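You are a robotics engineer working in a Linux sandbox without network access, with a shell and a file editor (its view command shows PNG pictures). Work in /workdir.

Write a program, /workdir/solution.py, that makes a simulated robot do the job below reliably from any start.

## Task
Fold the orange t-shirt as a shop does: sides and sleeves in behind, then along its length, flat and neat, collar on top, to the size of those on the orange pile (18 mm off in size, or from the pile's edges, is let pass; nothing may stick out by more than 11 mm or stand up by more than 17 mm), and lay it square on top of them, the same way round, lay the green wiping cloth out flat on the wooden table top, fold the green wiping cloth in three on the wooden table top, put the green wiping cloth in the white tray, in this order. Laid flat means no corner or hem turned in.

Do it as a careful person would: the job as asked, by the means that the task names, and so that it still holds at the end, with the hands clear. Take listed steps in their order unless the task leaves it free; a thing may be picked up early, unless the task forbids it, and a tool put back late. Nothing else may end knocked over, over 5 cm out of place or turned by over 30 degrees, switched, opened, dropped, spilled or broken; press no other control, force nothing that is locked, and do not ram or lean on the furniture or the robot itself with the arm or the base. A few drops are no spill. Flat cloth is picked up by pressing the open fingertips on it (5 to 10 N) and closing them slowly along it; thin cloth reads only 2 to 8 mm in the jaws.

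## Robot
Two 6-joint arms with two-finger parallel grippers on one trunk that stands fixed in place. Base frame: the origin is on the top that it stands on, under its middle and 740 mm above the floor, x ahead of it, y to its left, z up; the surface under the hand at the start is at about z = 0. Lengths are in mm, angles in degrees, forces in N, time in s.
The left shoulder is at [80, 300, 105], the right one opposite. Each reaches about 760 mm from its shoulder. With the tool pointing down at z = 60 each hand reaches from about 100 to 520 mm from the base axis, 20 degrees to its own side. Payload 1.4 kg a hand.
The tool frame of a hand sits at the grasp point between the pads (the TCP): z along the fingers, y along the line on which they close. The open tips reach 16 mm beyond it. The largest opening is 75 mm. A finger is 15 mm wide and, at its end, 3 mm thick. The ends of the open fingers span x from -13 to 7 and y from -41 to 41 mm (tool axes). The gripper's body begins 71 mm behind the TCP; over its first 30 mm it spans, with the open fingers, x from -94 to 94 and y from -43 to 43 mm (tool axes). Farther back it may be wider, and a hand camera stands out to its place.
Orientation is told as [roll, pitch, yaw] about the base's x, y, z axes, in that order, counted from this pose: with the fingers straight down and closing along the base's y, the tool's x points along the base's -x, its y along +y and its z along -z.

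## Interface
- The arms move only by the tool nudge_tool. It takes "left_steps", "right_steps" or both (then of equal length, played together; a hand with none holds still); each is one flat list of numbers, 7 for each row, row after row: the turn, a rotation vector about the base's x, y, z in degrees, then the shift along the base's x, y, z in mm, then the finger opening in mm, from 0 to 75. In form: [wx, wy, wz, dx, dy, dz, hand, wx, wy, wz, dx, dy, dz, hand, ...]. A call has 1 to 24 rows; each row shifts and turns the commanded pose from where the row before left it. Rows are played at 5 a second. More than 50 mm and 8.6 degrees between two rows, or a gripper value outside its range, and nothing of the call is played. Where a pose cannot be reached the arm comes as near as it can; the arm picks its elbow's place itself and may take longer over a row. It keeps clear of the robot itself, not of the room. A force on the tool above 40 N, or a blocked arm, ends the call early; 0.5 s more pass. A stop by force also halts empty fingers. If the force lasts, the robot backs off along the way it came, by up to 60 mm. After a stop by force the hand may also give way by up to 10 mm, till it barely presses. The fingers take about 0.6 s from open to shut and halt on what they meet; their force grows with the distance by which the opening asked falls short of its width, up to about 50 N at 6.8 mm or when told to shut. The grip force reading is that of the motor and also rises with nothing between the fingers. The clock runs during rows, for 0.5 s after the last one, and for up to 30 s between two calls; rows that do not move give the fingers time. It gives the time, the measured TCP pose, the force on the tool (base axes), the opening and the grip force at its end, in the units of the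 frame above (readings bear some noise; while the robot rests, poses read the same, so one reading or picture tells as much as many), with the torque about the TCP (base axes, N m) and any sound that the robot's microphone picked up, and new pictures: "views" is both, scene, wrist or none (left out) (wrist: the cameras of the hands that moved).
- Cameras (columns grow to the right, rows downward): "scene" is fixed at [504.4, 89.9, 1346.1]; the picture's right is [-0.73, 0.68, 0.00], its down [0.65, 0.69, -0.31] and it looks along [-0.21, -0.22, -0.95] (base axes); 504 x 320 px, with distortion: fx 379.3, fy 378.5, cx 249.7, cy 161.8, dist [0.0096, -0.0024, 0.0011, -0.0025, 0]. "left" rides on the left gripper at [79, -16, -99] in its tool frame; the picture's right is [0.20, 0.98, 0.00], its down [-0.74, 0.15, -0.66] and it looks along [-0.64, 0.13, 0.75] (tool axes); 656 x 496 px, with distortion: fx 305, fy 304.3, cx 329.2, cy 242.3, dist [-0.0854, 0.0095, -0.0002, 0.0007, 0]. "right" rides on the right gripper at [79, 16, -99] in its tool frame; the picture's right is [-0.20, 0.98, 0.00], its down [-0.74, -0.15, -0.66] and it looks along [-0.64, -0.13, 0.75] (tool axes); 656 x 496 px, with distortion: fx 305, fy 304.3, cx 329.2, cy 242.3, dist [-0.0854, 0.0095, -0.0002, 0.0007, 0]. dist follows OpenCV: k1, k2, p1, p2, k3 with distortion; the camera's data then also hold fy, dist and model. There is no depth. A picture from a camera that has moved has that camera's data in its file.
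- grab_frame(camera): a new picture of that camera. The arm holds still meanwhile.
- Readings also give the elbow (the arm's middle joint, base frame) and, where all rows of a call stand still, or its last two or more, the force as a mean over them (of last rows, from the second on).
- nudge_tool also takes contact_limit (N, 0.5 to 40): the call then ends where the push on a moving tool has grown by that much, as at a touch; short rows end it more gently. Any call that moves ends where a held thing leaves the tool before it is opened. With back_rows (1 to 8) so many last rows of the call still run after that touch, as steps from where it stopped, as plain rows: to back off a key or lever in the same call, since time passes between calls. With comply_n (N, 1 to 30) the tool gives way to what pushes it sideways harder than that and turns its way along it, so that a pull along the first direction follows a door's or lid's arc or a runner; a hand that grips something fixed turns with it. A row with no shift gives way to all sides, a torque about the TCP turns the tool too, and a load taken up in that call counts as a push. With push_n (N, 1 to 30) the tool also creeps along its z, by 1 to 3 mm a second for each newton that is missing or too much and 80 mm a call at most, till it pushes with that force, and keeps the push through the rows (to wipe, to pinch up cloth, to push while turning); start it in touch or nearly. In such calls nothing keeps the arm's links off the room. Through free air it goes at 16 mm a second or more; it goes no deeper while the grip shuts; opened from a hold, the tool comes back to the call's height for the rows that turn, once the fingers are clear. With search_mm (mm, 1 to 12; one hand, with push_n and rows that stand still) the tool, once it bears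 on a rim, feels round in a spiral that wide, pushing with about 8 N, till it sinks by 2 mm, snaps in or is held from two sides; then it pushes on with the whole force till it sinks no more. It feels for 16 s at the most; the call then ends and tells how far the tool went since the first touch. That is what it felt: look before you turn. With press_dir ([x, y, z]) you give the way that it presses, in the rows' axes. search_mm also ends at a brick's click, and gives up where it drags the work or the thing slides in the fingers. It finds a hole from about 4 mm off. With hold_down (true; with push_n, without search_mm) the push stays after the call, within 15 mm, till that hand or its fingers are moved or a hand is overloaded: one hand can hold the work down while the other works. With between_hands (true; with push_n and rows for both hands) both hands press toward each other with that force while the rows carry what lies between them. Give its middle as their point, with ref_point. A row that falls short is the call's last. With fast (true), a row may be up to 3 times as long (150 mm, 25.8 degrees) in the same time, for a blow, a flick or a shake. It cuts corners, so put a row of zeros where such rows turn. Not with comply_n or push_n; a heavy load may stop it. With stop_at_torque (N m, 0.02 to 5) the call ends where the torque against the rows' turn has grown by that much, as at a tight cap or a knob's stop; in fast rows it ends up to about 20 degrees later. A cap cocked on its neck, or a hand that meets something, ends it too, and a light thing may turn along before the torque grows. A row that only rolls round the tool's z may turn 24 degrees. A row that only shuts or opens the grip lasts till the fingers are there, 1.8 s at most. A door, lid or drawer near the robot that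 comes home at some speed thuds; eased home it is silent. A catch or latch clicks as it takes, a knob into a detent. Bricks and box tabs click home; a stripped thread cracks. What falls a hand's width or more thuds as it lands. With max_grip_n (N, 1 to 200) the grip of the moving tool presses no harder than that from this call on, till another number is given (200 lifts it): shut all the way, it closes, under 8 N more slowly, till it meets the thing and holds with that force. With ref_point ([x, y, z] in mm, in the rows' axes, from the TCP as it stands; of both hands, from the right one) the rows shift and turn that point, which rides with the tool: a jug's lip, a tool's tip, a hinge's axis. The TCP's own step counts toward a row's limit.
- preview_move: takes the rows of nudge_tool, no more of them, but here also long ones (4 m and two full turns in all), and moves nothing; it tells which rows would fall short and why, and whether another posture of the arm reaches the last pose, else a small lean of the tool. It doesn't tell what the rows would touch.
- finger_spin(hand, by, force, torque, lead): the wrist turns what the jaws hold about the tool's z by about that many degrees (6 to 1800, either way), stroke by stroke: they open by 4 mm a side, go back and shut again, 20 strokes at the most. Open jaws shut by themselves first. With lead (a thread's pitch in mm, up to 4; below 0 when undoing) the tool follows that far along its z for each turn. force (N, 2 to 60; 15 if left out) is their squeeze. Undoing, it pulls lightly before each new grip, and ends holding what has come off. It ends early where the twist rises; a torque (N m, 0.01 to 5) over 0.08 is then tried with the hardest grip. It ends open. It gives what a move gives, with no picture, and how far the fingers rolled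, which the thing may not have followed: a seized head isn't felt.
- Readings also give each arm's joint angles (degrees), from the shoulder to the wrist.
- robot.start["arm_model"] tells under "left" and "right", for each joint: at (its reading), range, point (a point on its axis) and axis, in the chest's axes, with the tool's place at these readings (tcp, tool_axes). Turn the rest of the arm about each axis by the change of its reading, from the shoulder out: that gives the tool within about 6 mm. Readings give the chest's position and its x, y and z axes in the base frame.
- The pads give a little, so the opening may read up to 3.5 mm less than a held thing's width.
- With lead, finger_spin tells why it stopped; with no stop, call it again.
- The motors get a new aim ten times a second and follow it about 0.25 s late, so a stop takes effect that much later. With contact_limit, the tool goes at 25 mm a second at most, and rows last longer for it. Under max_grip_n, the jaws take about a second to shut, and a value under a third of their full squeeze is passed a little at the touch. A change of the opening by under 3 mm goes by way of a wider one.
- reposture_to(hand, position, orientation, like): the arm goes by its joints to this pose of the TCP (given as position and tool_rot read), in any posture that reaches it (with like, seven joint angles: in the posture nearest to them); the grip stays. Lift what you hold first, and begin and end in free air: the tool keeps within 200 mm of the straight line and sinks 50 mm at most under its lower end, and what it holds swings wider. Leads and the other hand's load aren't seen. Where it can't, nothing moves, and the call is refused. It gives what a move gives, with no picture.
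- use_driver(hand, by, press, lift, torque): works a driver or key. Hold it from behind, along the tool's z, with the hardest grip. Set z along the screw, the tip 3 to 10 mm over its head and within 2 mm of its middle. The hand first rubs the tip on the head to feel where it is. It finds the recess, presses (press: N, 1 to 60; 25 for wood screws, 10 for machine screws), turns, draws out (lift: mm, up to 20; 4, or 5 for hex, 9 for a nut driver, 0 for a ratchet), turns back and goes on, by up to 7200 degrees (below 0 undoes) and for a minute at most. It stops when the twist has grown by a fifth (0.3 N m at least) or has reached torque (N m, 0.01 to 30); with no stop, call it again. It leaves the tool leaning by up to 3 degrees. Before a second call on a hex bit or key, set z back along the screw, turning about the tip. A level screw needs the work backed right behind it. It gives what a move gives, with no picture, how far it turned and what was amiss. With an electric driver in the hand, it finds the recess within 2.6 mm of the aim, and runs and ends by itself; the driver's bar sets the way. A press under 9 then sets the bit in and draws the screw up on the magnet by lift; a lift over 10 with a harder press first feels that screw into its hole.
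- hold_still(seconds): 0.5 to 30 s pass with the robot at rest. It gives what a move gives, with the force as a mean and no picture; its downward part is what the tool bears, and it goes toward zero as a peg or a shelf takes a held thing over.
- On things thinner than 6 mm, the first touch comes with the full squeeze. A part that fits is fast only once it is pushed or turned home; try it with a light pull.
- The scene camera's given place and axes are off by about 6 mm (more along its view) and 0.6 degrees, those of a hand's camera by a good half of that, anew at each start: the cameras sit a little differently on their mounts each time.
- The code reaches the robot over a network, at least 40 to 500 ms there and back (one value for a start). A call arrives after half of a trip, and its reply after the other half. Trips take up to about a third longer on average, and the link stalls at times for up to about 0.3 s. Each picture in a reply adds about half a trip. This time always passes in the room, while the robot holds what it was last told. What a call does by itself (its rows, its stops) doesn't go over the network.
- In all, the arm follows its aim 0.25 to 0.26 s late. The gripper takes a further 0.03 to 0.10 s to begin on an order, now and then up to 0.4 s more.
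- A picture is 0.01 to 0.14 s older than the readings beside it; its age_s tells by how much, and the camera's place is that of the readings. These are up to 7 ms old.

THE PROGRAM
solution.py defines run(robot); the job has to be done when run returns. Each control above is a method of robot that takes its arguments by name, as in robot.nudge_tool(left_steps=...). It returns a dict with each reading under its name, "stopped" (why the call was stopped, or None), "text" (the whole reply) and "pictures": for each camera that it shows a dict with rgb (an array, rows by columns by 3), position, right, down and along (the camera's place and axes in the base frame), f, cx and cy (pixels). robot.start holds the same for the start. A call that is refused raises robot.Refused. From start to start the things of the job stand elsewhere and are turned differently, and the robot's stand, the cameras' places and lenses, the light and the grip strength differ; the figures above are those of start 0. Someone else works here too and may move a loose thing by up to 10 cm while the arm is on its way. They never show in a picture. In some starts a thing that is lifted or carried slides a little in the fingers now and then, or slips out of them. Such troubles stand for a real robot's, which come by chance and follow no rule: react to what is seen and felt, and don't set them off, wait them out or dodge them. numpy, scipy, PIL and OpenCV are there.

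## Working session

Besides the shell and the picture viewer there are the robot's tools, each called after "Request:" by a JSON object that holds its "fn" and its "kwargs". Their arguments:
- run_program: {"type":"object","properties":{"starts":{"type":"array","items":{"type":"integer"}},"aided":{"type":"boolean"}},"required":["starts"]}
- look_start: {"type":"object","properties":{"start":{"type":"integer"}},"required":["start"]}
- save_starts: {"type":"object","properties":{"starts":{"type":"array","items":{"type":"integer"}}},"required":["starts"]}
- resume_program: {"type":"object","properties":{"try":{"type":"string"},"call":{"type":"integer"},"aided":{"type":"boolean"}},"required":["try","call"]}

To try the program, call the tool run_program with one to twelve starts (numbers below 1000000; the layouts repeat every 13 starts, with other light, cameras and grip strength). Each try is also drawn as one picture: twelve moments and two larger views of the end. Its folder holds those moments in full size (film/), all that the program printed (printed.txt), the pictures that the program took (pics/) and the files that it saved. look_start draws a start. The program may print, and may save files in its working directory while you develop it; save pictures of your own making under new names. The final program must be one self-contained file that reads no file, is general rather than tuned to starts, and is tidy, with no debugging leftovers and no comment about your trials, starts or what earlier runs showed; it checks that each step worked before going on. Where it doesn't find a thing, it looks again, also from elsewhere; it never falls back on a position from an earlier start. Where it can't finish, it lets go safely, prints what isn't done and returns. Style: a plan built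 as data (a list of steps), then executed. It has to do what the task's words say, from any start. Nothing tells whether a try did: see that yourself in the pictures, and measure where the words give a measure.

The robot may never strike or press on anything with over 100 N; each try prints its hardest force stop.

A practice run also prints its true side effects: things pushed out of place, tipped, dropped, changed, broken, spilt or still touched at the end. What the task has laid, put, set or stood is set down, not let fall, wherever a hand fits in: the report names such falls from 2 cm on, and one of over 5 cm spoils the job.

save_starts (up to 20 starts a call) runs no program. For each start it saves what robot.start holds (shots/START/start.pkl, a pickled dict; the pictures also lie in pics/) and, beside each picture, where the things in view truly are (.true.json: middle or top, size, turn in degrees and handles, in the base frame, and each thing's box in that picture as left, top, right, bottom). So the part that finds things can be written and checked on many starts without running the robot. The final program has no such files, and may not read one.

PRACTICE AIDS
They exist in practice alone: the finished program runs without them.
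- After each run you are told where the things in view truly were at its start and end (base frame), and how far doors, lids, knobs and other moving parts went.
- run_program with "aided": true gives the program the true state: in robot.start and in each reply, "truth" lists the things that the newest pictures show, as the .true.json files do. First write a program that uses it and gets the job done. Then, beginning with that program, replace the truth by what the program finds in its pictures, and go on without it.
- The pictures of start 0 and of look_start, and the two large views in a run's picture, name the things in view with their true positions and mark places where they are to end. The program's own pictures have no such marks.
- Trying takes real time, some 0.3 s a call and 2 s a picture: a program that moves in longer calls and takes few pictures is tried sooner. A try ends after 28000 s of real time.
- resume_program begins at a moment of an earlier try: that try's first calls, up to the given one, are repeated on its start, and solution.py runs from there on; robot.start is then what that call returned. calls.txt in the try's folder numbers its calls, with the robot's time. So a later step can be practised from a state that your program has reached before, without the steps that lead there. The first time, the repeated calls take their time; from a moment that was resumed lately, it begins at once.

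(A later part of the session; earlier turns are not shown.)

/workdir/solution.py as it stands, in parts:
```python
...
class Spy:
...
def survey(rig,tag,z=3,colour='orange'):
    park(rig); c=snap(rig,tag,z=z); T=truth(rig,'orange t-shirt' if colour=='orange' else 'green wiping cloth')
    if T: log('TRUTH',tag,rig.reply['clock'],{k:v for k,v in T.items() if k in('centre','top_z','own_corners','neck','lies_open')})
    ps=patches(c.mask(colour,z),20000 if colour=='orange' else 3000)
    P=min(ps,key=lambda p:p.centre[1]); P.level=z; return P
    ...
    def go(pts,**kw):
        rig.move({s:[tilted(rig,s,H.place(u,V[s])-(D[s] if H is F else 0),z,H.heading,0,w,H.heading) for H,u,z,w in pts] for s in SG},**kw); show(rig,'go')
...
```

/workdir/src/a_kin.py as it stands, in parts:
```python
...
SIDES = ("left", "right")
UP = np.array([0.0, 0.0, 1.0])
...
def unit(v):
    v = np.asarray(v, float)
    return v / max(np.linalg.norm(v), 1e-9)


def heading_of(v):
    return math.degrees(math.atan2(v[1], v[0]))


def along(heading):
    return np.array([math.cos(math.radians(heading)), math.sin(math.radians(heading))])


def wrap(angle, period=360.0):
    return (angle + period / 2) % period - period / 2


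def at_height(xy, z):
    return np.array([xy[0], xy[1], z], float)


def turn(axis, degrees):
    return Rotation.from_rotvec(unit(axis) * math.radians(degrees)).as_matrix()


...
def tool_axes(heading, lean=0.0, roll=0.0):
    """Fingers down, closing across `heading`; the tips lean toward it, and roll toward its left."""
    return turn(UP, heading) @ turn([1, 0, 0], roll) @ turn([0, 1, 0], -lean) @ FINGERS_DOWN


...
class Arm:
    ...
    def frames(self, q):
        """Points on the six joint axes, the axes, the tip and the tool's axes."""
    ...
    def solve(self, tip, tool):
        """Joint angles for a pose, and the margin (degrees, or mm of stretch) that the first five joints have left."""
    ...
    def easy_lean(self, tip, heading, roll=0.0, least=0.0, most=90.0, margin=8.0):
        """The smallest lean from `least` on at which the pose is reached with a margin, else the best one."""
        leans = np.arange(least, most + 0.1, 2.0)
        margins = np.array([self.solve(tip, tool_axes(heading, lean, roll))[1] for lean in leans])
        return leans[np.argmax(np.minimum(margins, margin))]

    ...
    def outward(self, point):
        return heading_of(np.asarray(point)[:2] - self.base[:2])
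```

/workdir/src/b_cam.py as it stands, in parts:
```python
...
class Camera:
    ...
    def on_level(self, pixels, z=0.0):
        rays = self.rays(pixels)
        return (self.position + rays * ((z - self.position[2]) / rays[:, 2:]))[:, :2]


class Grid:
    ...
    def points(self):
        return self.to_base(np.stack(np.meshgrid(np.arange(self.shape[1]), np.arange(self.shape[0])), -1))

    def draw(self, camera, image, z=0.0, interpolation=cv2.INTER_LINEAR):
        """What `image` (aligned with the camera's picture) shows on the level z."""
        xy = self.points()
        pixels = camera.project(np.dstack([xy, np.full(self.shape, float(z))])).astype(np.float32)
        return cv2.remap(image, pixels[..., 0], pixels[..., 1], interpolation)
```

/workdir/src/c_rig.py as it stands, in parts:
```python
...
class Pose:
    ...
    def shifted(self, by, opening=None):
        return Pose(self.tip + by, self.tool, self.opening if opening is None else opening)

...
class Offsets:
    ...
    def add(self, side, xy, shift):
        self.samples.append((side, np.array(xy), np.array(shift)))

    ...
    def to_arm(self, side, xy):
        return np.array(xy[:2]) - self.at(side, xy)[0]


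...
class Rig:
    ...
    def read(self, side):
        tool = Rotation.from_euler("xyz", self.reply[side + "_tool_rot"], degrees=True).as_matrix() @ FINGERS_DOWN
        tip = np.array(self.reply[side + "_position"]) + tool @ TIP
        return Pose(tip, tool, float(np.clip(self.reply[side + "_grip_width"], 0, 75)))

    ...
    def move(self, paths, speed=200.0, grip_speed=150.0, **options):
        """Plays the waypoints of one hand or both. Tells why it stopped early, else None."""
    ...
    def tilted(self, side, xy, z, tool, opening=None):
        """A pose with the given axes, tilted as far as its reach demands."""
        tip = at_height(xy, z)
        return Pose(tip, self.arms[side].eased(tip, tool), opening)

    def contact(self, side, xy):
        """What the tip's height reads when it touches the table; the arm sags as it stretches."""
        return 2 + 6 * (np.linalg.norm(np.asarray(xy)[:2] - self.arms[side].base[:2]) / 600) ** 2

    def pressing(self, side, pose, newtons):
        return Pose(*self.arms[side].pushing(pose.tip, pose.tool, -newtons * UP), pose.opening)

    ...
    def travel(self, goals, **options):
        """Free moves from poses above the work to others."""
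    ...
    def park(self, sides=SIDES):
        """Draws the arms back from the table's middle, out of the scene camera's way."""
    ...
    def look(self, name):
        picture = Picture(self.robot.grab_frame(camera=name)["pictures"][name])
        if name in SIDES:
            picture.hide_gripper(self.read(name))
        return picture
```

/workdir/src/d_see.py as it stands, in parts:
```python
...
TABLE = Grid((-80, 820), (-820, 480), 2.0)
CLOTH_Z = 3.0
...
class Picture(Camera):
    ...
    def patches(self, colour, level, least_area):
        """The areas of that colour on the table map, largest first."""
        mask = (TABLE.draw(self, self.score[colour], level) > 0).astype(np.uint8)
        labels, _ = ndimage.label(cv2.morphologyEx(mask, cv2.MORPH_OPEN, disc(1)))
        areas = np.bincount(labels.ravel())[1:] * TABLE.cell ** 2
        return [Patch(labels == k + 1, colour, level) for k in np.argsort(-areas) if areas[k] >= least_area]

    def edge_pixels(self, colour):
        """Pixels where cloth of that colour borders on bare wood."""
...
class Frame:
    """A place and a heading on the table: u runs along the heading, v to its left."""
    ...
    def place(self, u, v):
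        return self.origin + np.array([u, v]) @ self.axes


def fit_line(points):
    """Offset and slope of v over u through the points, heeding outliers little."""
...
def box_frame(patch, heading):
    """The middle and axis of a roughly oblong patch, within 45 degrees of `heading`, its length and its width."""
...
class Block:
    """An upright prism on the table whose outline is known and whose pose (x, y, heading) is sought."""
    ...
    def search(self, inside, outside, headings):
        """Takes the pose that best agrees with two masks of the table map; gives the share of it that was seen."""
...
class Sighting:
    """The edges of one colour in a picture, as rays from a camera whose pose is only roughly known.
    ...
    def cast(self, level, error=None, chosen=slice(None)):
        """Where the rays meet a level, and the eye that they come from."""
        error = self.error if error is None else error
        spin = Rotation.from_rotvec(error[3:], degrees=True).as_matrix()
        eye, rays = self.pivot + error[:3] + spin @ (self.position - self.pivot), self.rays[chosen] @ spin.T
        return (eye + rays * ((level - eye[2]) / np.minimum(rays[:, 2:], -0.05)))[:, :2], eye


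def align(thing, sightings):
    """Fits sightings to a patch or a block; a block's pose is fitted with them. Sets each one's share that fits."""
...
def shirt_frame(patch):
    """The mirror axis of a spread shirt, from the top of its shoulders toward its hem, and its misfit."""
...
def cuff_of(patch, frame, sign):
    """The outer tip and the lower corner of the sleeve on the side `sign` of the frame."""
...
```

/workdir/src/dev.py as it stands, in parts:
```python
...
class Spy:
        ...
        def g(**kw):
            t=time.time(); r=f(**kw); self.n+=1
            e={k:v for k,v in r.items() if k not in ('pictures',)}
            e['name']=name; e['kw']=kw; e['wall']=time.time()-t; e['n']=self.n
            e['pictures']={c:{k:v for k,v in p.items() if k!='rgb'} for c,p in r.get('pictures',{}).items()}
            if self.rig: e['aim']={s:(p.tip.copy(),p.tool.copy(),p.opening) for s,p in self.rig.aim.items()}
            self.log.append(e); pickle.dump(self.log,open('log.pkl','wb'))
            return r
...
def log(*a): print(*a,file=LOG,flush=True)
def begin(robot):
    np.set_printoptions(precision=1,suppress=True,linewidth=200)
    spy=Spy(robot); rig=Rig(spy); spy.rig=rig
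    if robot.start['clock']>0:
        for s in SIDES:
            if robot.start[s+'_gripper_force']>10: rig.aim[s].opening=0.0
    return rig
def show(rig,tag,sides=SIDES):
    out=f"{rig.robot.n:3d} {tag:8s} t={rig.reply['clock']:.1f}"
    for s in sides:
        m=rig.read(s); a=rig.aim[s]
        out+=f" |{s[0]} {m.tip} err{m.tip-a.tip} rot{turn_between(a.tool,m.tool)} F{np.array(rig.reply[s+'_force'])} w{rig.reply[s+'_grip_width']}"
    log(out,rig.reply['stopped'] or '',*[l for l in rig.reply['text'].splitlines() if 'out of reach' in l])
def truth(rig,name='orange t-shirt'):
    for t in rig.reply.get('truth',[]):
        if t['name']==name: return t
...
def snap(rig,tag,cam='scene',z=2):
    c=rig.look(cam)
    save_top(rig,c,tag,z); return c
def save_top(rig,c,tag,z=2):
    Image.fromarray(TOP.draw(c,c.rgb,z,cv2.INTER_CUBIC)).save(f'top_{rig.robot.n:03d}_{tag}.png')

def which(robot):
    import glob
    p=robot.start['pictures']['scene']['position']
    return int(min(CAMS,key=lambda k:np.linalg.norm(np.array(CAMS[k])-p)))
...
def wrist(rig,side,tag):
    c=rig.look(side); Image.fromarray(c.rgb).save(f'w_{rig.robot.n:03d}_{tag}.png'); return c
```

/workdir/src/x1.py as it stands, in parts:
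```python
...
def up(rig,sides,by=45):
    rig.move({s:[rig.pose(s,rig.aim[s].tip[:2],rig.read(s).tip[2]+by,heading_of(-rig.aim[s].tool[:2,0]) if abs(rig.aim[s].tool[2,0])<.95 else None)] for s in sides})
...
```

```bash
cd /workdir; cat > src/e_hand.py <<'E'


# ---------------------------------------------------------------- handling

HOVER = 42.0
HELD = 0.6


class Setback(Exception):
    """A step did not work out; it may be tried again."""


def check(condition, otherwise):
    if not condition:
        raise Setback(otherwise)


def on_edge(xy, normal):
    """Finds the edge that faces `normal` near a point."""
    frame = Frame(xy, normal)

    def locate(points):
        local = frame.local(points)
        near = local[(np.abs(local[:, 1]) < 14) & (np.abs(local[:, 0]) < 30), 0]
        return frame.place(np.median(near), 0) if len(near) >= 5 else None
    return locate


def by_corner(xy, normal, toward, back):
    """Finds the point of that edge that lies `back` short of the corner in the direction `toward`."""
    def locate(points):
        edge = on_edge(xy, normal)(points)
        end = None if edge is None else on_edge(edge - 20 * along(normal) + back * along(toward), toward)(points)
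        return edge if end is None else edge + ((end - edge) @ along(toward) - back) * along(toward)
    return locate


def at_tip(xy, normal):
    """Finds the outermost point toward `normal` near a point."""
    def locate(points):
        near = points[np.linalg.norm(points - xy, axis=1) < 35]
        reach = near @ along(normal)
        return near[reach > reach.max() - 2].mean(axis=0) if len(near) >= 12 else None
    return locate


class Grip:
    """A pinch: one finger starts on the table outside the edge, and the jaws meet `bite` inside it."""

    def __init__(self, edge, normal, bite, heading, locate=None, lean=None, inward=None, roll=0.0, span=None):
        self.edge, self.normal, self.bite, self.heading = np.array(edge), normal, bite, heading
        self.locate, self.lean = locate or on_edge(edge, normal), lean
        self.inward = -along(normal) if inward is None else along(inward)
        self.roll, self.span = roll, span or bite + 8
        self.pose = self.shift = None

    @property
    def jaws(self):
        """Where the jaws meet, on the map."""
        return self.edge + self.bite * self.inward


def sight(rig, side, colour):
    tip = rig.read(side).tip
    return Sighting(rig.look(side), colour, tip, *rig.offsets.at(side, tip))


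def learn(rig, side, sighting):
    log("reg", side, sighting.pivot, "pred", rig.offsets.at(side, sighting.pivot)[0], sighting.error, round(sighting.fit, 2))  #dev
    if sighting.fit > 0.6:
        rig.offsets.add(side, sighting.pivot[:2] + sighting.shift, sighting.shift)


def carry(rig, paths, **options):
    """Moves hands that hold cloth."""
    stop = rig.move(paths, **options)
    show(rig, "carry", paths)  #dev
    check(stop is None, stop)


def pinch(rig, patch, grips, force=5.0):
    """Takes hold of a cloth's edge with one hand or both, and leaves in each grip the pose that holds it."""
    tools = {}
    for side, grip in grips.items():
        grip.shift = rig.offsets.at(side, grip.jaws)[0]
        roll = -grip.roll * np.sign(along(grip.heading + 90) @ along(grip.normal))
        lean = grip.lean if grip.lean is not None else max(
            rig.arms[side].easy_lean(at_height(grip.jaws - grip.shift, z), grip.heading, roll, most=46) for z in (5, HOVER + 15))
        tools[side] = tool_axes(grip.heading, lean, roll)

    def pose(side, shut, height=0.0):
        grip, tool = grips[side], tools[side]
        outer = tool[:, 1] * np.sign(tool[:2, 1] @ along(grip.normal))
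        xy = grip.jaws - grip.shift + (0 if shut else grip.bite + 8) * unit(outer[:2])
        opening = 0 if shut else grip.span
        return Pose(at_height(xy, rig.contact(side, xy) + height) - outer * opening / 2, tool, opening)

    stop = rig.travel({side: pose(side, False, HOVER) for side in grips})
    show(rig, "above", grips)  #dev
    check(stop is None, stop)
    for side, grip in grips.items():
        sighting = sight(rig, side, patch.colour)
        align(patch, [sighting])
        learn(rig, side, sighting)
        edge = grip.locate(sighting.cast(patch.level)[0])
        log("edge", side, grip.edge, edge)  #dev
        check(edge is not None or sighting.fit > 0.6, "the cloth is not where it was seen")
        grip.edge, grip.shift = grip.edge if edge is None else edge, sighting.shift
    rig.move({side: [pose(side, False, 26), pose(side, False, 14)] for side in grips})
    lag = {side: np.clip(rig.read(side).tip - rig.aim[side].tip, -12, 12) * [1, 1, 0] for side in grips}
    show(rig, "low", grips)  #dev
    rig.move({side: [pose(side, False).shifted(-lag[side]), rig.pressing(side, pose(side, False).shifted(-lag[side]), 0.8 * force)]
              for side in grips})
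    show(rig, "press", grips); [wrist(rig, s, "press") for s in grips]  #dev
    rig.move({side: [rig.pressing(side, pose(side, True).shifted(-lag[side]), force)] for side in grips}, grip_speed=35, speed=60)
    show(rig, "shut", grips); [wrist(rig, s, "shut") for s in grips]  #dev
    for side, grip in grips.items():
        grip.pose = pose(side, True)
    rig.move({side: [grip.pose.shifted(8 * UP)] for side, grip in grips.items()})
    show(rig, "held", grips)  #dev
    if min(rig.read(side).opening for side in grips) < HELD:
        let_go(rig, {side: grip.normal for side, grip in grips.items()})
        raise Setback("the fingers shut on nothing")


def let_go(rig, ways, opening=22.0, slide=30.0):
    """Opens each hand and draws it away from the cloth, first level toward the heading given, then up."""
    def path(side):
        start, way = rig.aim[side], at_height(along(ways[side]), 0)
        rise = abs(start.tool[2, 1]) * opening / 2
        return [start.shifted(way + rise * UP, opening), start.shifted(slide * way + (rise + 2) * UP, opening),
                start.shifted((slide + 6) * way + 55 * UP, opening)]

    if rig.move({side: path(side) for side in ways}, grip_speed=60, speed=120):
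        rig.move({side: path(side) for side in ways}, grip_speed=60, speed=120)
    show(rig, "free", ways)  #dev


def settle(rig, goals, speed=80.0):
    """Corrects the hands once for what their readings lag behind the goals, sideways."""
    lag = {side: np.clip(rig.read(side).tip - goal.tip, -15, 15) * [1, 1, 0] for side, goal in goals.items()}
    if max(np.linalg.norm(v) for v in lag.values()) > 3:
        carry(rig, {side: [rig.aim[side].shifted(-lag[side])] for side in goals}, speed=speed)


def ease(t):
    return (1 - math.cos(math.pi * t)) / 2
E
cat > src/f_shirt.py <<'E'


# --------------------------------------------------------------- the shirt

PILE_OUTLINE = ((122, 88), (100, 96), (50, 103), (-10, 107), (-75, 108), (-102, 98), (-120, 84))
STRIP_Z, PACKET_Z = 9.0, 13.0
HANDED = {"left": 1, "right": -1}


class Job:
    """What is known so far about the things on the table."""

    def __init__(self):
        self.pile = Block("orange", PILE_OUTLINE, 6.0, 33.0)
        self.pile_top = 41.0
        self.shirt_at = self.axis = self.green = None


def find_shirt(rig, job, level):
    rig.park()
    picture = rig.look("scene")
    report(rig, picture, "orange t-shirt", level)  #dev
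    found = picture.patches("orange", level, 3000)
    large = [patch for patch in found if patch.area > 25000]
    check(large, "the shirt is not in sight")
    shirt = large[0] if job.shirt_at is None else min(large, key=lambda patch: np.linalg.norm(patch.centre - job.shirt_at))
    job.shirt_at = shirt.centre
    find_pile(job, picture, shirt)
    return shirt


def find_pile(job, picture, shirt):
    pile = job.pile
    others = [patch.mask for patch in picture.patches("orange", pile.level, 3000) if shirt.distance(patch.centre)[0] > 0]
    check(others, "the pile is not in sight")
    inside = np.any(others, axis=0)
    wood = TABLE.draw(picture, picture.wood.astype(np.uint8), pile.level, cv2.INTER_NEAREST) > 0
    pile.search(inside, wood & ~inside, np.arange(-42, 43, 3))
    align(pile, [Sighting(picture, "orange")])


def side_of(patch, frame, u, sign):
    """How far the patch reaches from the frame's axis at u, on the side `sign`."""
    local = frame.local(patch.outline)
    return (local[np.abs(local[:, 0] - u) < 8, 1] * sign).max(initial=0)


def fold_edge(rig, line, sign):
    """Offset and slope of a side fold's edge from its line, outward; None if the arm hides too much of it."""
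    picture = rig.look("scene")
    local = line.local(picture.on_level(picture.edge_pixels("orange"), STRIP_Z)) * [1, sign]
    local = local[(local[:, 0] > 60) & (local[:, 0] < 470) & (np.abs(local[:, 1] - 8) < 38)]
    if len(local) < 18 or np.ptp(local[:, 0]) < 160:
        return None
    offset, slope = fit_line(local)
    return offset + 2, slope


def fold_side(rig, job, sign, half=98.0, roll=45.0, drop=9.0):
    """Takes a sleeve by its cuff and lays it over in a low arc, which draws the body's side along."""
    shirt = find_shirt(rig, job, CLOTH_Z)
    if job.axis is None or sign > 0:
        job.axis = shirt_frame(shirt)[0]
    axis, side, short = job.axis, "right", 18.0
    tip, corner = cuff_of(shirt, axis, sign)
    normal = heading_of(corner - tip) + 90 * sign
    grip = Grip((tip + corner) / 2, normal, 28, min(wrap(normal + 90), wrap(normal - 90), key=abs))
    pinch(rig, shirt, {side: grip}, 6.0)

    line = Frame(axis.place(0, sign * half), axis.heading)
    u, v = line.local(grip.jaws)
    start, z = grip.pose.tip[:2], grip.pose.tip[2]
    end, inward = rig.offsets.to_arm(side, line.place(u, -v + sign * short)), -sign * line.axes[1]
    heading = wrap(2 * line.heading - grip.heading)
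    carry(rig, {side: [rig.pose(side, start + (end - start) * ease(t), z + 10 + 6 * t + 0.38 * abs(v) * math.sin(math.pi * t),
                                grip.heading + wrap(heading - grip.heading) * ease(t), 0, roll=sign * roll * min(1, 1.5 * ease(t)))
                       for t in np.linspace(0.1, 1, 10)]})
    for gain in (0.8, 1.0):
        edge = fold_edge(rig, line, sign)
        log("fold edge", edge)  #dev
        if edge is None:
            end = end + inward * short * (gain < 1)
            break
        offset, slope = edge
        end = end + inward * max(2 * gain * (offset + slope * u), -4) - line.axes[0] * 1.6 * slope * abs(v)
        carry(rig, {side: [rig.pose(side, end, z + (16 if gain < 1 else drop), heading, 0, roll=sign * roll)]}, speed=80)
    carry(rig, {side: [rig.pose(side, end, z + drop, heading, 0, roll=sign * roll)]}, speed=80)
    let_go(rig, {side: heading - 90 * sign}, 20, 55)
    rig.move({side: [rig.pose(side, end + [-70, 0], 60, 0, 70)]}, speed=300, grip_speed=400); wrist(rig, side, "after")  #dev


def swing_strip(rig, job):
    """Slides the hem end of the folded strip to the left, to where both hands reach both of its ends."""
    side = "right"
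    for _ in range(4):
        strip = find_shirt(rig, job, STRIP_Z)
        frame, length, width = box_frame(strip, job.axis.heading)
        job.axis = Frame(frame.place(-length / 2, 0), frame.heading)
        near = np.linalg.norm(job.axis.place(42, -width / 2 + 10) - rig.arms["right"].base[:2])
        far = np.linalg.norm(job.axis.place(length - 45, width / 2 - 10) - rig.arms["left"].base[:2])
        log("strip", job.axis.origin, round(job.axis.heading, 1), round(length), round(width), "near", round(near), "far", round(far), profile(strip, job.axis))  #dev
        if near > 182 and far < 685:
            return
        goal = strip_goal(rig, job, length, width)
        spot = (0.75 * length, width / 2 - 25)
        start, end = (rig.offsets.to_arm(side, f.place(*spot)) for f in (job.axis, goal))
        end = end + 6 * unit(end - start)
        heading = rig.arms[side].outward(start)
        poses = [rig.pose(side, xy, rig.contact(side, xy), heading + t * (goal.heading - frame.heading), 0)
                 for t in np.linspace(0, 1, 6) for xy in [start + (end - start) * t]]
        rig.travel({side: poses[0].shifted(50 * UP)})
        rig.move({side: [poses[0]] + [rig.pressing(side, pose, 5.0) for pose in poses] + [poses[-1].shifted(50 * UP)]}, speed=120)
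        job.shirt_at = goal.place(length / 2, 0)
    raise Setback("the strip does not lie within reach of both hands")


def strip_goal(rig, job, length, width):
    """The strip turned about its collar end as far as the pile lets it, up to a good reach."""
    pivot, pile = job.axis.place(0.15 * length, 0), job.pile
    for heading in np.arange(0, 24.0):
        goal = Frame(pivot - 0.15 * length * along(heading), heading)
        while np.linalg.norm(goal.place(42, -width / 2 + 10) - rig.arms["right"].base[:2]) < 200:
            goal = Frame(goal.place(3, 0), heading)
        edge = np.array([goal.place(u, width / 2) for u in np.linspace(0, length, 12)])
        gap = pile.distance(edge, at_height(pile.pose, 1000), pile.pose).min()
        if gap < 45 or np.linalg.norm(goal.place(length - 45, width / 2 - 10) - rig.arms["left"].base[:2]) < 645:
            break
    return goal


def side_grips(patch, frame, bite, back, roll=0.0, span=None):
    """A grip for each hand on the two long edges, close to the end where the frame's origin is."""
    grips = {}
    for side, sign in HANDED.items():
        normal = frame.heading + 90 * sign
        edge = frame.place(18 + back, sign * side_of(patch, frame, 18 + back, sign))
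        grips[side] = Grip(edge, normal, bite, frame.heading, by_corner(edge, normal, frame.heading + 180, back), roll=roll, span=span)
    return grips


def held_tool(side, heading, spin=0.0, tilt=0.0):
    """A hand on a side edge, turned about the upright by `spin` and leaning outward by `tilt`."""
    sign = HANDED[side]
    return turn(at_height(along(heading), 0), -sign * tilt) @ tool_axes(heading + sign * spin)


def fold_length(rig, job, height=120.0, spin=70.0, tilt=35.0, bite=22, beyond=4.0):
    """Both hands take the shoulders and lay them on the hem."""
    strip = find_shirt(rig, job, STRIP_Z)
    frame, length, _ = box_frame(strip, job.axis.heading)
    frame = Frame(frame.place(-length / 2, 0), frame.heading)
    grips = side_grips(strip, frame, bite, 22)
    pinch(rig, strip, grips)
    local = {side: frame.local(grip.jaws) for side, grip in grips.items()}
    middle = (side_of(strip, frame, length - 40, 1) - side_of(strip, frame, length - 40, -1)) / 2
    half = (local["left"][1] - local["right"][1]) / 2
    log("jaws", local, middle, half)  #dev
    ends = {side: rig.offsets.to_arm(side, frame.place(length + beyond - local[side][0], middle + sign * half))
            for side, sign in HANDED.items()}

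    def pose(side, t):
        start = grips[side].pose.tip
        z = start[2] + 10 + 16 * t + (height - 20) * max(math.sin(math.pi * t), 0) ** 0.7
        tool = held_tool(side, frame.heading, spin * min(1, 2 * t), tilt * min(1, 4 * t))
        return rig.tilted(side, start[:2] + (ends[side] - start[:2]) * ease(t), z, tool, 0)

    carry(rig, {side: [pose(side, t) for t in np.linspace(0, 1, 15)[1:]] for side in SIDES}, speed=190)
    settle(rig, {side: pose(side, 1) for side in SIDES})
    snap(rig, "land"); [wrist(rig, s, "land") for s in SIDES]; log("clear", [round(clearance(rig.read(s))) for s in SIDES])  #dev
    let_go(rig, {side: frame.heading + 45 * sign for side, sign in HANDED.items()})
    job.axis, job.shirt_at = frame, frame.place(0.75 * length, 0)


def turn_round(rig, job, bite=32, lift=10.0):
    """Tows the packet by its fold through a half circle, so that its collar end comes to face the robot."""
    packet, side = find_shirt(rig, job, PACKET_Z), "right"
    frame, length, width = box_frame(packet, job.axis.heading)
    log("packet", frame.origin, round(frame.heading, 1), round(length), round(width))  #dev
    edge = on_edge(frame.place(-length / 2, 0), frame.heading + 180)(packet.outline)
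    check(edge is not None, "the packet has no straight fold")
    grip = Grip(edge, frame.heading + 180, bite, frame.heading - 88)
    pinch(rig, packet, {side: grip})
    radius, goal, final = 170.0, np.array([385.0, -215.0]), 368.0
    axle = grip.pose.tip[:2] + radius * along(frame.heading)
    course = heading_of(goal - axle) % 360
    stations = [(axle, a) for a in np.linspace(frame.heading + 180, course, 3)]
    stations += [(axle + (goal - axle) * t, course) for t in np.linspace(0.2, 1, 5)]
    stations += [(goal, a) for a in np.linspace(course, final, 14)[1:]]
    carry(rig, {side: [rig.tilted(side, centre + radius * along(a), grip.pose.tip[2] + lift, tool_axes(a - 268), 0)
                       for centre, a in stations]}, speed=200)
    wrist(rig, side, "towed")  #dev
    let_go(rig, {side: final}, 30, 12)
    job.axis, job.shirt_at = Frame(goal, final), goal + 60 * along(final)


def stack(rig, job, bite=30, roll=0.0, span=None, tilt=30.0, back=24, spin=0.0):
    """Both hands lift the packet by its open end, hang it over the pile's far edge and lay it down toward the robot."""
    packet, pile = find_shirt(rig, job, PACKET_Z), job.pile
    frame, length, width = box_frame(packet, job.axis.heading)
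    log("packet", frame.origin, round(frame.heading, 1), round(length), round(width))  #dev
    spots = {side: pile.frame.place(-pile.length / 2 + 50, sign * 85) for side, sign in HANDED.items()}
    rig.travel({side: rig.tilted(side, rig.offsets.to_arm(side, spots[side]), job.pile_top + 75,
                                 held_tool(side, pile.pose[2], 0, 15), 70) for side in SIDES})
    sightings = {side: sight(rig, side, "orange") for side in SIDES}
    align(pile, list(sightings.values()))
    [(learn(rig, s, sightings[s]), wrist(rig, s, "pile")) for s in SIDES]; log("pile", pile.pose, [t for t in rig.reply.get("truth", []) if t["name"].startswith("folded")])  #dev
    rig.travel({side: rig.pose(side, rig.aim[side].tip[:2] + [-20, -130], 120, 0) for side in SIDES})

    start = Frame(frame.place(-length / 2, 0), frame.heading)
    grips = side_grips(packet, start, bite, back, roll, span)
    pinch(rig, packet, grips)
    local = {side: frame.local(grip.jaws) for side, grip in grips.items()}
    log("jaws", local)  #dev
    hang = length / 2 - np.mean([at[0] for at in local.values()])
    target = pile.frame

    def on_table(side, ahead, z, lean):
        return rig.tilted(side, grips[side].pose.tip[:2] + ahead * along(frame.heading), z, held_tool(side, frame.heading, 0, lean), 0)

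    def on_pile(side, ahead, z):
        xy = target.place(local[side][0] + ahead, local[side][1]) - sightings[side].shift
        return rig.tilted(side, xy, job.pile_top + z, held_tool(side, target.heading, spin, tilt), 0)

    carry(rig, {side: [on_table(side, 15, 90, tilt), on_table(side, 70, 170, tilt), on_table(side, 130, hang + 15, tilt),
                       on_table(side, 130, hang + 85, tilt)] for side in SIDES}, speed=170)
    snap(rig, "hang"); [wrist(rig, s, "hang") for s in SIDES]  #dev
    far, arm = hang + 15, rig.arms["right"]
    while far > hang / 2 and arm.solve(*(lambda pose: (pose.tip, pose.tool))(on_pile("right", far, hang + 30)))[1] < 4:
        far -= 5
    log("far", round(far), "hang", round(hang))  #dev
    carry(rig, {side: [on_pile(side, far - 90, hang + 45), on_pile(side, far, hang + 35)] for side in SIDES}, speed=220)
    snap(rig, "over")  #dev
    carry(rig, {side: [on_pile(side, far - 8, hang - 5), on_pile(side, far - 22, hang - 35)]
                + [on_pile(side, (far - 22) * (1 - t), 14 + (hang - 49) * (1 - t) ** 1.6) for t in np.linspace(0.2, 1, 5)]
                for side in SIDES}, speed=150)
    settle(rig, {side: on_pile(side, 0, 14) for side in SIDES})
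    [wrist(rig, s, "laid") for s in SIDES]  #dev
    let_go(rig, {side: target.heading + 100 * sign for side, sign in HANDED.items()})
    rig.travel({s: rig.pose(s, target.place(-110, g * 130), 170, None, 70) for s, g in HANDED.items()}); [wrist(rig, s, "done") for s in SIDES]  #dev
E
cat > src/g_green.py <<'E'


# --------------------------------------------------------- the green cloth

CLOTH_SIDE = 300.0
MAT = Frame((360.0, -245.0), 18.0)


class Tip:
    """A convex point of an outline; `square` says from 0 to 1 how much it looks like one of the cloth's own corners."""

    def __init__(self, index, xy, normal, angle, square):
        self.index, self.xy, self.normal, self.angle, self.square = index, xy, normal, angle, square


def tips_of(patch):
    ring = ndimage.gaussian_filter1d(patch.outline, 1.2, axis=0, mode="wrap")
    run = np.r_[0, np.cumsum(np.linalg.norm(np.diff(ring, axis=0), axis=1))]

    def at(offset):
        return np.column_stack([np.interp(run + offset, run, ring[:, k], period=run[-1] + 2) for k in (0, 1)])

    def angle(a, b):
        return np.degrees(np.arccos(np.clip((a * b).sum(1) / np.linalg.norm(a, axis=1) / np.linalg.norm(b, axis=1), -1, 1)))

    near, wide = angle(at(22) - ring, at(-22) - ring), angle(at(50) - at(10), at(-50) - at(-10))
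    middle = (at(22) + at(-22)) / 2
    sharp = np.where(patch.distance(middle) < 0, near, 180)
    tips = []
    for k in np.nonzero((sharp < 145) & (sharp == ndimage.minimum_filter1d(sharp, 25, mode="wrap")))[0]:
        square = math.exp(-((wide[k] - 90) / 22) ** 2 - (max(near[k] - 106, 0) / 10) ** 2)
        tips.append(Tip(k, ring[k], heading_of(ring[k] - middle[k]), near[k], square))
    return tips


def find_green(rig, sides=SIDES):
    rig.park(sides)
    picture = rig.look("scene")
    report(rig, picture, "green wiping cloth", 4)  #dev
    found = picture.patches("green", 4.0, 5000)
    check(found, "the green cloth is not in sight")
    log("green", found[0].centre, found[0].area, [(t.xy.round().tolist(), round(t.angle), round(t.square, 2)) for t in tips_of(found[0])])  #dev
    return found[0]


def tip_grip(rig, side, tip, bite=24, prefer=None):
    """The pinch on a tip that suits the arm best, and its cost; (None, inf) if there is none."""
    arm, best, least = rig.arms[side], None, math.inf
    jaws = rig.offsets.to_arm(side, tip.xy - bite * along(tip.normal))
    radial, distance = arm.outward(jaws), np.linalg.norm(jaws - arm.base[:2])
    for heading in radial + np.arange(-105, 106, 7.5):
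        skew = abs(wrap(heading + 90 - tip.normal, 180))
        if skew > 50 or distance < 135 + 45 * max(math.cos(math.radians(heading - radial)), 0):
            continue
        for lean in np.arange(0, 45, 4.0):
            poses = [arm.solve(at_height(jaws, z), tool_axes(heading, lean)) for z in (5, HOVER + 5)]
            if all(room > 5 and abs(q[5]) < 112 for q, room in poses):
                wish = skew if prefer is None else abs(wrap(heading + 90 - prefer, 180))
                cost = wish + 0.7 * lean + 0.1 * abs(heading - radial)
                if cost < least:
                    best, least = Grip(tip.xy, tip.normal, bite, wrap(heading), at_tip(tip.xy, tip.normal), lean), cost
                break
    return best, least


def arm_gap(rig, poses):
    """The least distance between the two arms' middle lines and hand cameras."""
    clouds = []
    for side, pose in poses.items():
        arm = rig.arms[side]
        joints = arm.frames(arm.solve(pose.tip, pose.tool)[0])[0]
        chain = [joints[1], joints[2], joints[3], joints[4], pose.tip - 70 * pose.tool[:, 2], pose.tcp + pose.tool @ [70, 0, -100]]
        clouds.append(np.vstack([np.linspace(a, b, 6) for a, b in zip(chain, chain[1:])]))
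    return spatial.distance.cdist(*clouds).min()


def pair_grips(rig, a, b, **options):
    """The better way to share two tips between the hands, and its cost; (None, inf) if there is none."""
    best, least = None, math.inf
    for left, right in ((a, b), (b, a)):
        slant = wrap(heading_of(left.xy - right.xy) - 90 - MAT.heading)
        if -110 < slant < 60:
            (one, cost_one), (other, cost_other) = tip_grip(rig, "left", left, **options), tip_grip(rig, "right", right, **options)
            cost = cost_one + cost_other + abs(slant)
            if cost < least:
                grips = {"left": one, "right": other}
                poses = {side: Pose(at_height(grip.jaws, 20), tool_axes(grip.heading, grip.lean)) for side, grip in grips.items()}
                if arm_gap(rig, poses) > 125:
                    best, least = grips, cost
    return best, least


def depth_of(a, b):
    """About how far the cloth hangs below two held points."""
    return max(CLOTH_SIDE, 0.9 * math.sqrt(max(2 * CLOTH_SIDE ** 2 - np.linalg.norm(a - b) ** 2 / 4, 0)) - 30)


def lay_by_two(rig, grips, way, width, depth, left_at=None):
    """Lifts the cloth between both hands till it hangs free, then draws it out over the table toward `way` (+1 or -1)."""
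    starts = {side: rig.aim[side] for side in SIDES}
    across = starts["left"].tip[:2] - starts["right"].tip[:2]
    slant = wrap(heading_of(across) - 90 - MAT.heading)
    middle = (starts["left"].tip[:2] + starts["right"].tip[:2]) / 2
    v = (135 if left_at is None else left_at) - width / 2
    first, last = (-160, 195) if way > 0 else (200, -150)

    def poses(centre, z, share, span):
        frame = Frame(centre, MAT.heading + slant * (1 - share))
        return {side: rig.tilted(side, frame.place(0, sign * span / 2), z, tool_axes(grips[side].heading - slant * share), 0)
                for side, sign in HANDED.items()}

    top, held = rig.offsets.to_arm("right", MAT.place(first, v)), np.linalg.norm(across)
    rise = [poses(middle + (top - middle) * ease(t), 25 + (depth + 10) * min(1, 1.4 * t) ** 0.8, ease(t), held + (width - held) * t)
            for t in np.linspace(0, 1, 9)[1:]]
    carry(rig, {side: [row[side] for row in rise] for side in SIDES}, speed=300)
    snap(rig, "hang"); [wrist(rig, s, "hang") for s in SIDES]  #dev
    floor = max(rig.contact(side, MAT.place(last, v + sign * width / 2)) for side, sign in HANDED.items()) + 6
    fall = [poses(top + (last - first) * t * MAT.axes[0], floor + (depth + 15 - floor) * (1 - t) ** 1.25, 1, width)
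            for t in np.linspace(0, 1, 11)[1:]]
    carry(rig, {side: [row[side] for row in fall] for side in SIDES}, speed=260)
    [wrist(rig, s, "laid") for s in SIDES]  #dev
    let_go(rig, {side: MAT.heading + 90 - way * (90 - 40 * sign) for side, sign in HANDED.items()})


def open_by_one(rig, cloth):
    """One hand hangs the cloth from a tip and trails it over the table; the other then takes a tip at its side."""
    choices = [(tip, *tip_grip(rig, "right", tip)) for tip in tips_of(cloth)]
    choices = [choice for choice in choices if choice[1] is not None]
    check(choices, "no tip of the green cloth is within reach")
    tip, grip, _ = min(choices, key=lambda c: c[0].angle - 0.25 * np.linalg.norm(c[0].xy - cloth.centre) + 0.1 * c[2])
    log("tip", tip.xy)  #dev
    pinch(rig, cloth, {"right": grip})
    length = math.sqrt(2) * CLOTH_SIDE
    first, last = np.array([300.0, -20.0]), np.array([320.0, -455.0])
    rig.move({"right": [rig.pose("right", grip.pose.tip[:2], 120, grip.heading, 0)]}, speed=300)
    stop = rig.travel({"right": rig.pose("right", (grip.pose.tip[:2] + [380, -250]) / 2 + [40, 0], length - 60, None, 0)})
    stop = stop or rig.travel({"right": rig.pose("right", first + [30, -40], length + 5, None, 0)})
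    check(stop is None, stop)
    carry(rig, {"right": [rig.pose("right", first + (last - first) * t + [30 * (1 - t), -40 * (1 - t)], 16 + (length - 11) * (1 - t) ** 1.2, None, 0)
                          for t in np.linspace(0, 1, 9)[1:]]}, speed=300)
    kite = find_green(rig, ["left"])
    head = rig.read("right").tip[:2] + rig.offsets.at("right", last)[0]
    frame = Frame(head, heading_of(kite.outline[np.argmax(np.linalg.norm(kite.outline - head, axis=1))] - head))
    tips = [tip for tip in tips_of(kite) if 200 < np.linalg.norm(tip.xy - head) < 365]
    choices = [(tip, *tip_grip(rig, "left", tip)) for tip in tips]
    choices = [choice for choice in choices if choice[1] is not None]
    if not choices:
        let_go(rig, {"right": -90})
        return
    tip, other, _ = max(choices, key=lambda c: abs(frame.local(c[0].xy)[1]) + 40 * c[0].square
                        - 0.4 * abs(np.linalg.norm(c[0].xy - head) - CLOTH_SIDE + 20) - 0.3 * c[0].angle)
    log("side tip", tip.xy, np.linalg.norm(tip.xy - head))  #dev
    pinch(rig, kite, {"left": other})
    grip.heading = rig.arms["right"].outward(last)
    width = np.linalg.norm(other.jaws - head)
    lay_by_two(rig, {"left": other, "right": grip}, 1, width + 5, CLOTH_SIDE + 10, 110)


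def best_pair(rig, cloth):
    """The two tips that most likely end one free edge, as grips; None if no pair is promising."""
    tips, best, most = tips_of(cloth), None, 0.0
    for k, a in enumerate(tips):
        for b in tips[:k]:
            span = np.linalg.norm(a.xy - b.xy)
            if not 0.6 * CLOTH_SIDE < span < 1.12 * CLOTH_SIDE:
                continue
            line = Frame(a.xy, heading_of(b.xy - a.xy))
            offsets = line.local(cloth.outline)[:, 1]
            overhang = min(offsets.max(), -offsets.min())
            worth = a.square + b.square + math.exp(-((span - CLOTH_SIDE + 10) / 35) ** 2) + 0.5 - overhang / 60
            if worth > most:
                grips, cost = pair_grips(rig, a, b)
                if worth - cost / 500 > most:
                    best, most = grips, worth - cost / 500
    log("pair", best and [g.edge for g in best.values()], round(most, 2))  #dev
    return best


def lies_flat(cloth):
    frame, length, width = box_frame(cloth, MAT.heading)
    corners = np.array([frame.place(u * length / 2, v * width / 2) for u in (-1, 1) for v in (-1, 1)])
    log("flat?", round(length), round(width), round(cloth.area / CLOTH_SIDE ** 2, 3), cloth.distance(corners))  #dev
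    return cloth.area > 0.93 * CLOTH_SIDE ** 2 and sum(tip.square > 0.5 for tip in tips_of(cloth)) == 4


def lay_flat(rig, job, rounds=6):
    for _ in range(rounds):
        cloth = find_green(rig)
        if cloth.area > 0.8 * CLOTH_SIDE ** 2 and lies_flat(cloth):
            return
        grips = best_pair(rig, cloth) if cloth.area > 0.45 * CLOTH_SIDE ** 2 else None
        try:
            if grips is None:
                open_by_one(rig, cloth)
            else:
                pinch(rig, cloth, grips)
                a, b = grips["left"].jaws, grips["right"].jaws
                way = -np.sign(Frame(b, heading_of(a - b) - 90).local(cloth.centre)[0])
                span = np.linalg.norm(a - b)
                lay_by_two(rig, grips, way, span + 4, CLOTH_SIDE - 10, span / 2)
        except Setback as trouble:
            log("SETBACK", trouble)  #dev
            put_down(rig)
    raise Setback("the green cloth does not lie flat")


def put_down(rig):
    """Lowers whatever the hands hold to the table and lets go."""
    holding = [side for side in SIDES if rig.aim[side].opening < 5 and rig.read(side).opening > HELD]
    if holding:
        rig.move({side: [rig.tilted(side, rig.aim[side].tip[:2], 20, rig.aim[side].tool)] for side in holding})
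        let_go(rig, {side: 90 * HANDED[side] for side in holding})
    low = [side for side in SIDES if rig.aim[side].tip[2] < 60]
    if low:
        rig.move({side: [rig.aim[side].shifted((65 - rig.aim[side].tip[2]) * UP, 22)] for side in low})
E
cat >> src/dev.py <<'E'
def report(rig,c,name,z):
    save_top(rig,c,'s',z); T=truth(rig,name)
    if T: log('TRUTH',rig.robot.n,rig.reply['clock'],{k:v for k,v in T.items() if k in('centre','top_z','own_corners','neck','lies_open')})
def profile(P,F,us=(40,100,170,250,330,410,465)):
    return [[int(round(side_of(P,F,u,sg))) for u in us] for sg in (1,-1)]
HULL=np.array([(x,y,z) for x in (-42,16) for y in (-52,52) for z in (-71,-101)]+[(x,y,z) for x in (70,100) for y in (-36,36) for z in (-80,-120)],float)
def clearance(p): return (p.tcp+HULL@p.tool.T)[:,2].min()
def dump(rig):
    s='right'; A=rig.pose(s,(420,-250),3,0,60)
    rig.travel({s:A.shifted(30*UP)}); rig.move({s:[rig.pressing(s,A,6),rig.pressing(s,A.shifted(.1*UP,0),6)]},grip_speed=80)
    rig.travel({s:rig.pose(s,(560,-250),380,None,0)}); rig.travel({s:rig.pose(s,(800,-290),230,None,0)}); rig.move({s:[rig.aim[s].shifted(UP,60)]},grip_speed=200)
    rig.travel({s:rig.pose(s,(500,-300),200,None,60)})
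def attempt(rig,job,f,tries=2,**kw):
    for k in range(tries):
        log('STEP',f.__name__,kw,'call',rig.robot.n)
        try: return f(rig,job,**kw) or True
        except Setback as e: log('SETBACK',e); put_down(rig)
    return False
E
cat > src/e9.py <<'E'
def run(robot):
    rig=begin(robot); n=which(robot); job=Job()
    V={1:(dict(),dict(height=90),dict(),dict()),
       3:(dict(roll=35),dict(height=130),dict(bite=38),dict(bite=38)),
       5:(dict(drop=6),dict(height=160),dict(bite=28,lift=5),dict(bite=20,roll=25,span=50)),
       7:(dict(roll=35,drop=6),dict(height=120,tilt=25,spin=80),dict(lift=18),dict(tilt=15)),
       10:(dict(),dict(height=120,tilt=45),dict(),dict(bite=24,roll=15,span=45,tilt=40)),
       2:(dict(),dict(height=60),dict(),dict(bite=34,back=32))}
    if n in V:
        a,b,c,d=V[n]
        for f,kw in ((fold_side,dict(sign=1,**a)),(fold_side,dict(sign=-1,**a)),(swing_strip,{}),(fold_length,b),(turn_round,c),(stack,d)):
            if not attempt(rig,job,f,**kw): break
        rig.park(); report(rig,rig.look('scene'),'orange t-shirt',50)
    else:
        dump(rig); attempt(rig,job,lay_flat,1,rounds=5); find_green(rig)
E
cat tools/build.sh; tools/build.sh a_kin.py b_cam.py c_rig.py d_see.py e_hand.py f_shirt.py g_green.py dev.py e9.py; python3 -c "import ast;ast.parse(open('solution.py').read())"; python3 -m pyflakes solution.py 2>&1 | head
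```

```text
#!/bin/bash
# usage: build.sh files...  (concatenates src parts into solution.py)
cd /workdir/src; cat "$@" > ../solution.py; python3 -m py_compile ../solution.py && echo built; rm -rf ../__pycache__; date
built
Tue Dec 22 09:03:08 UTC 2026
python3.13: No module named pyflakes
```

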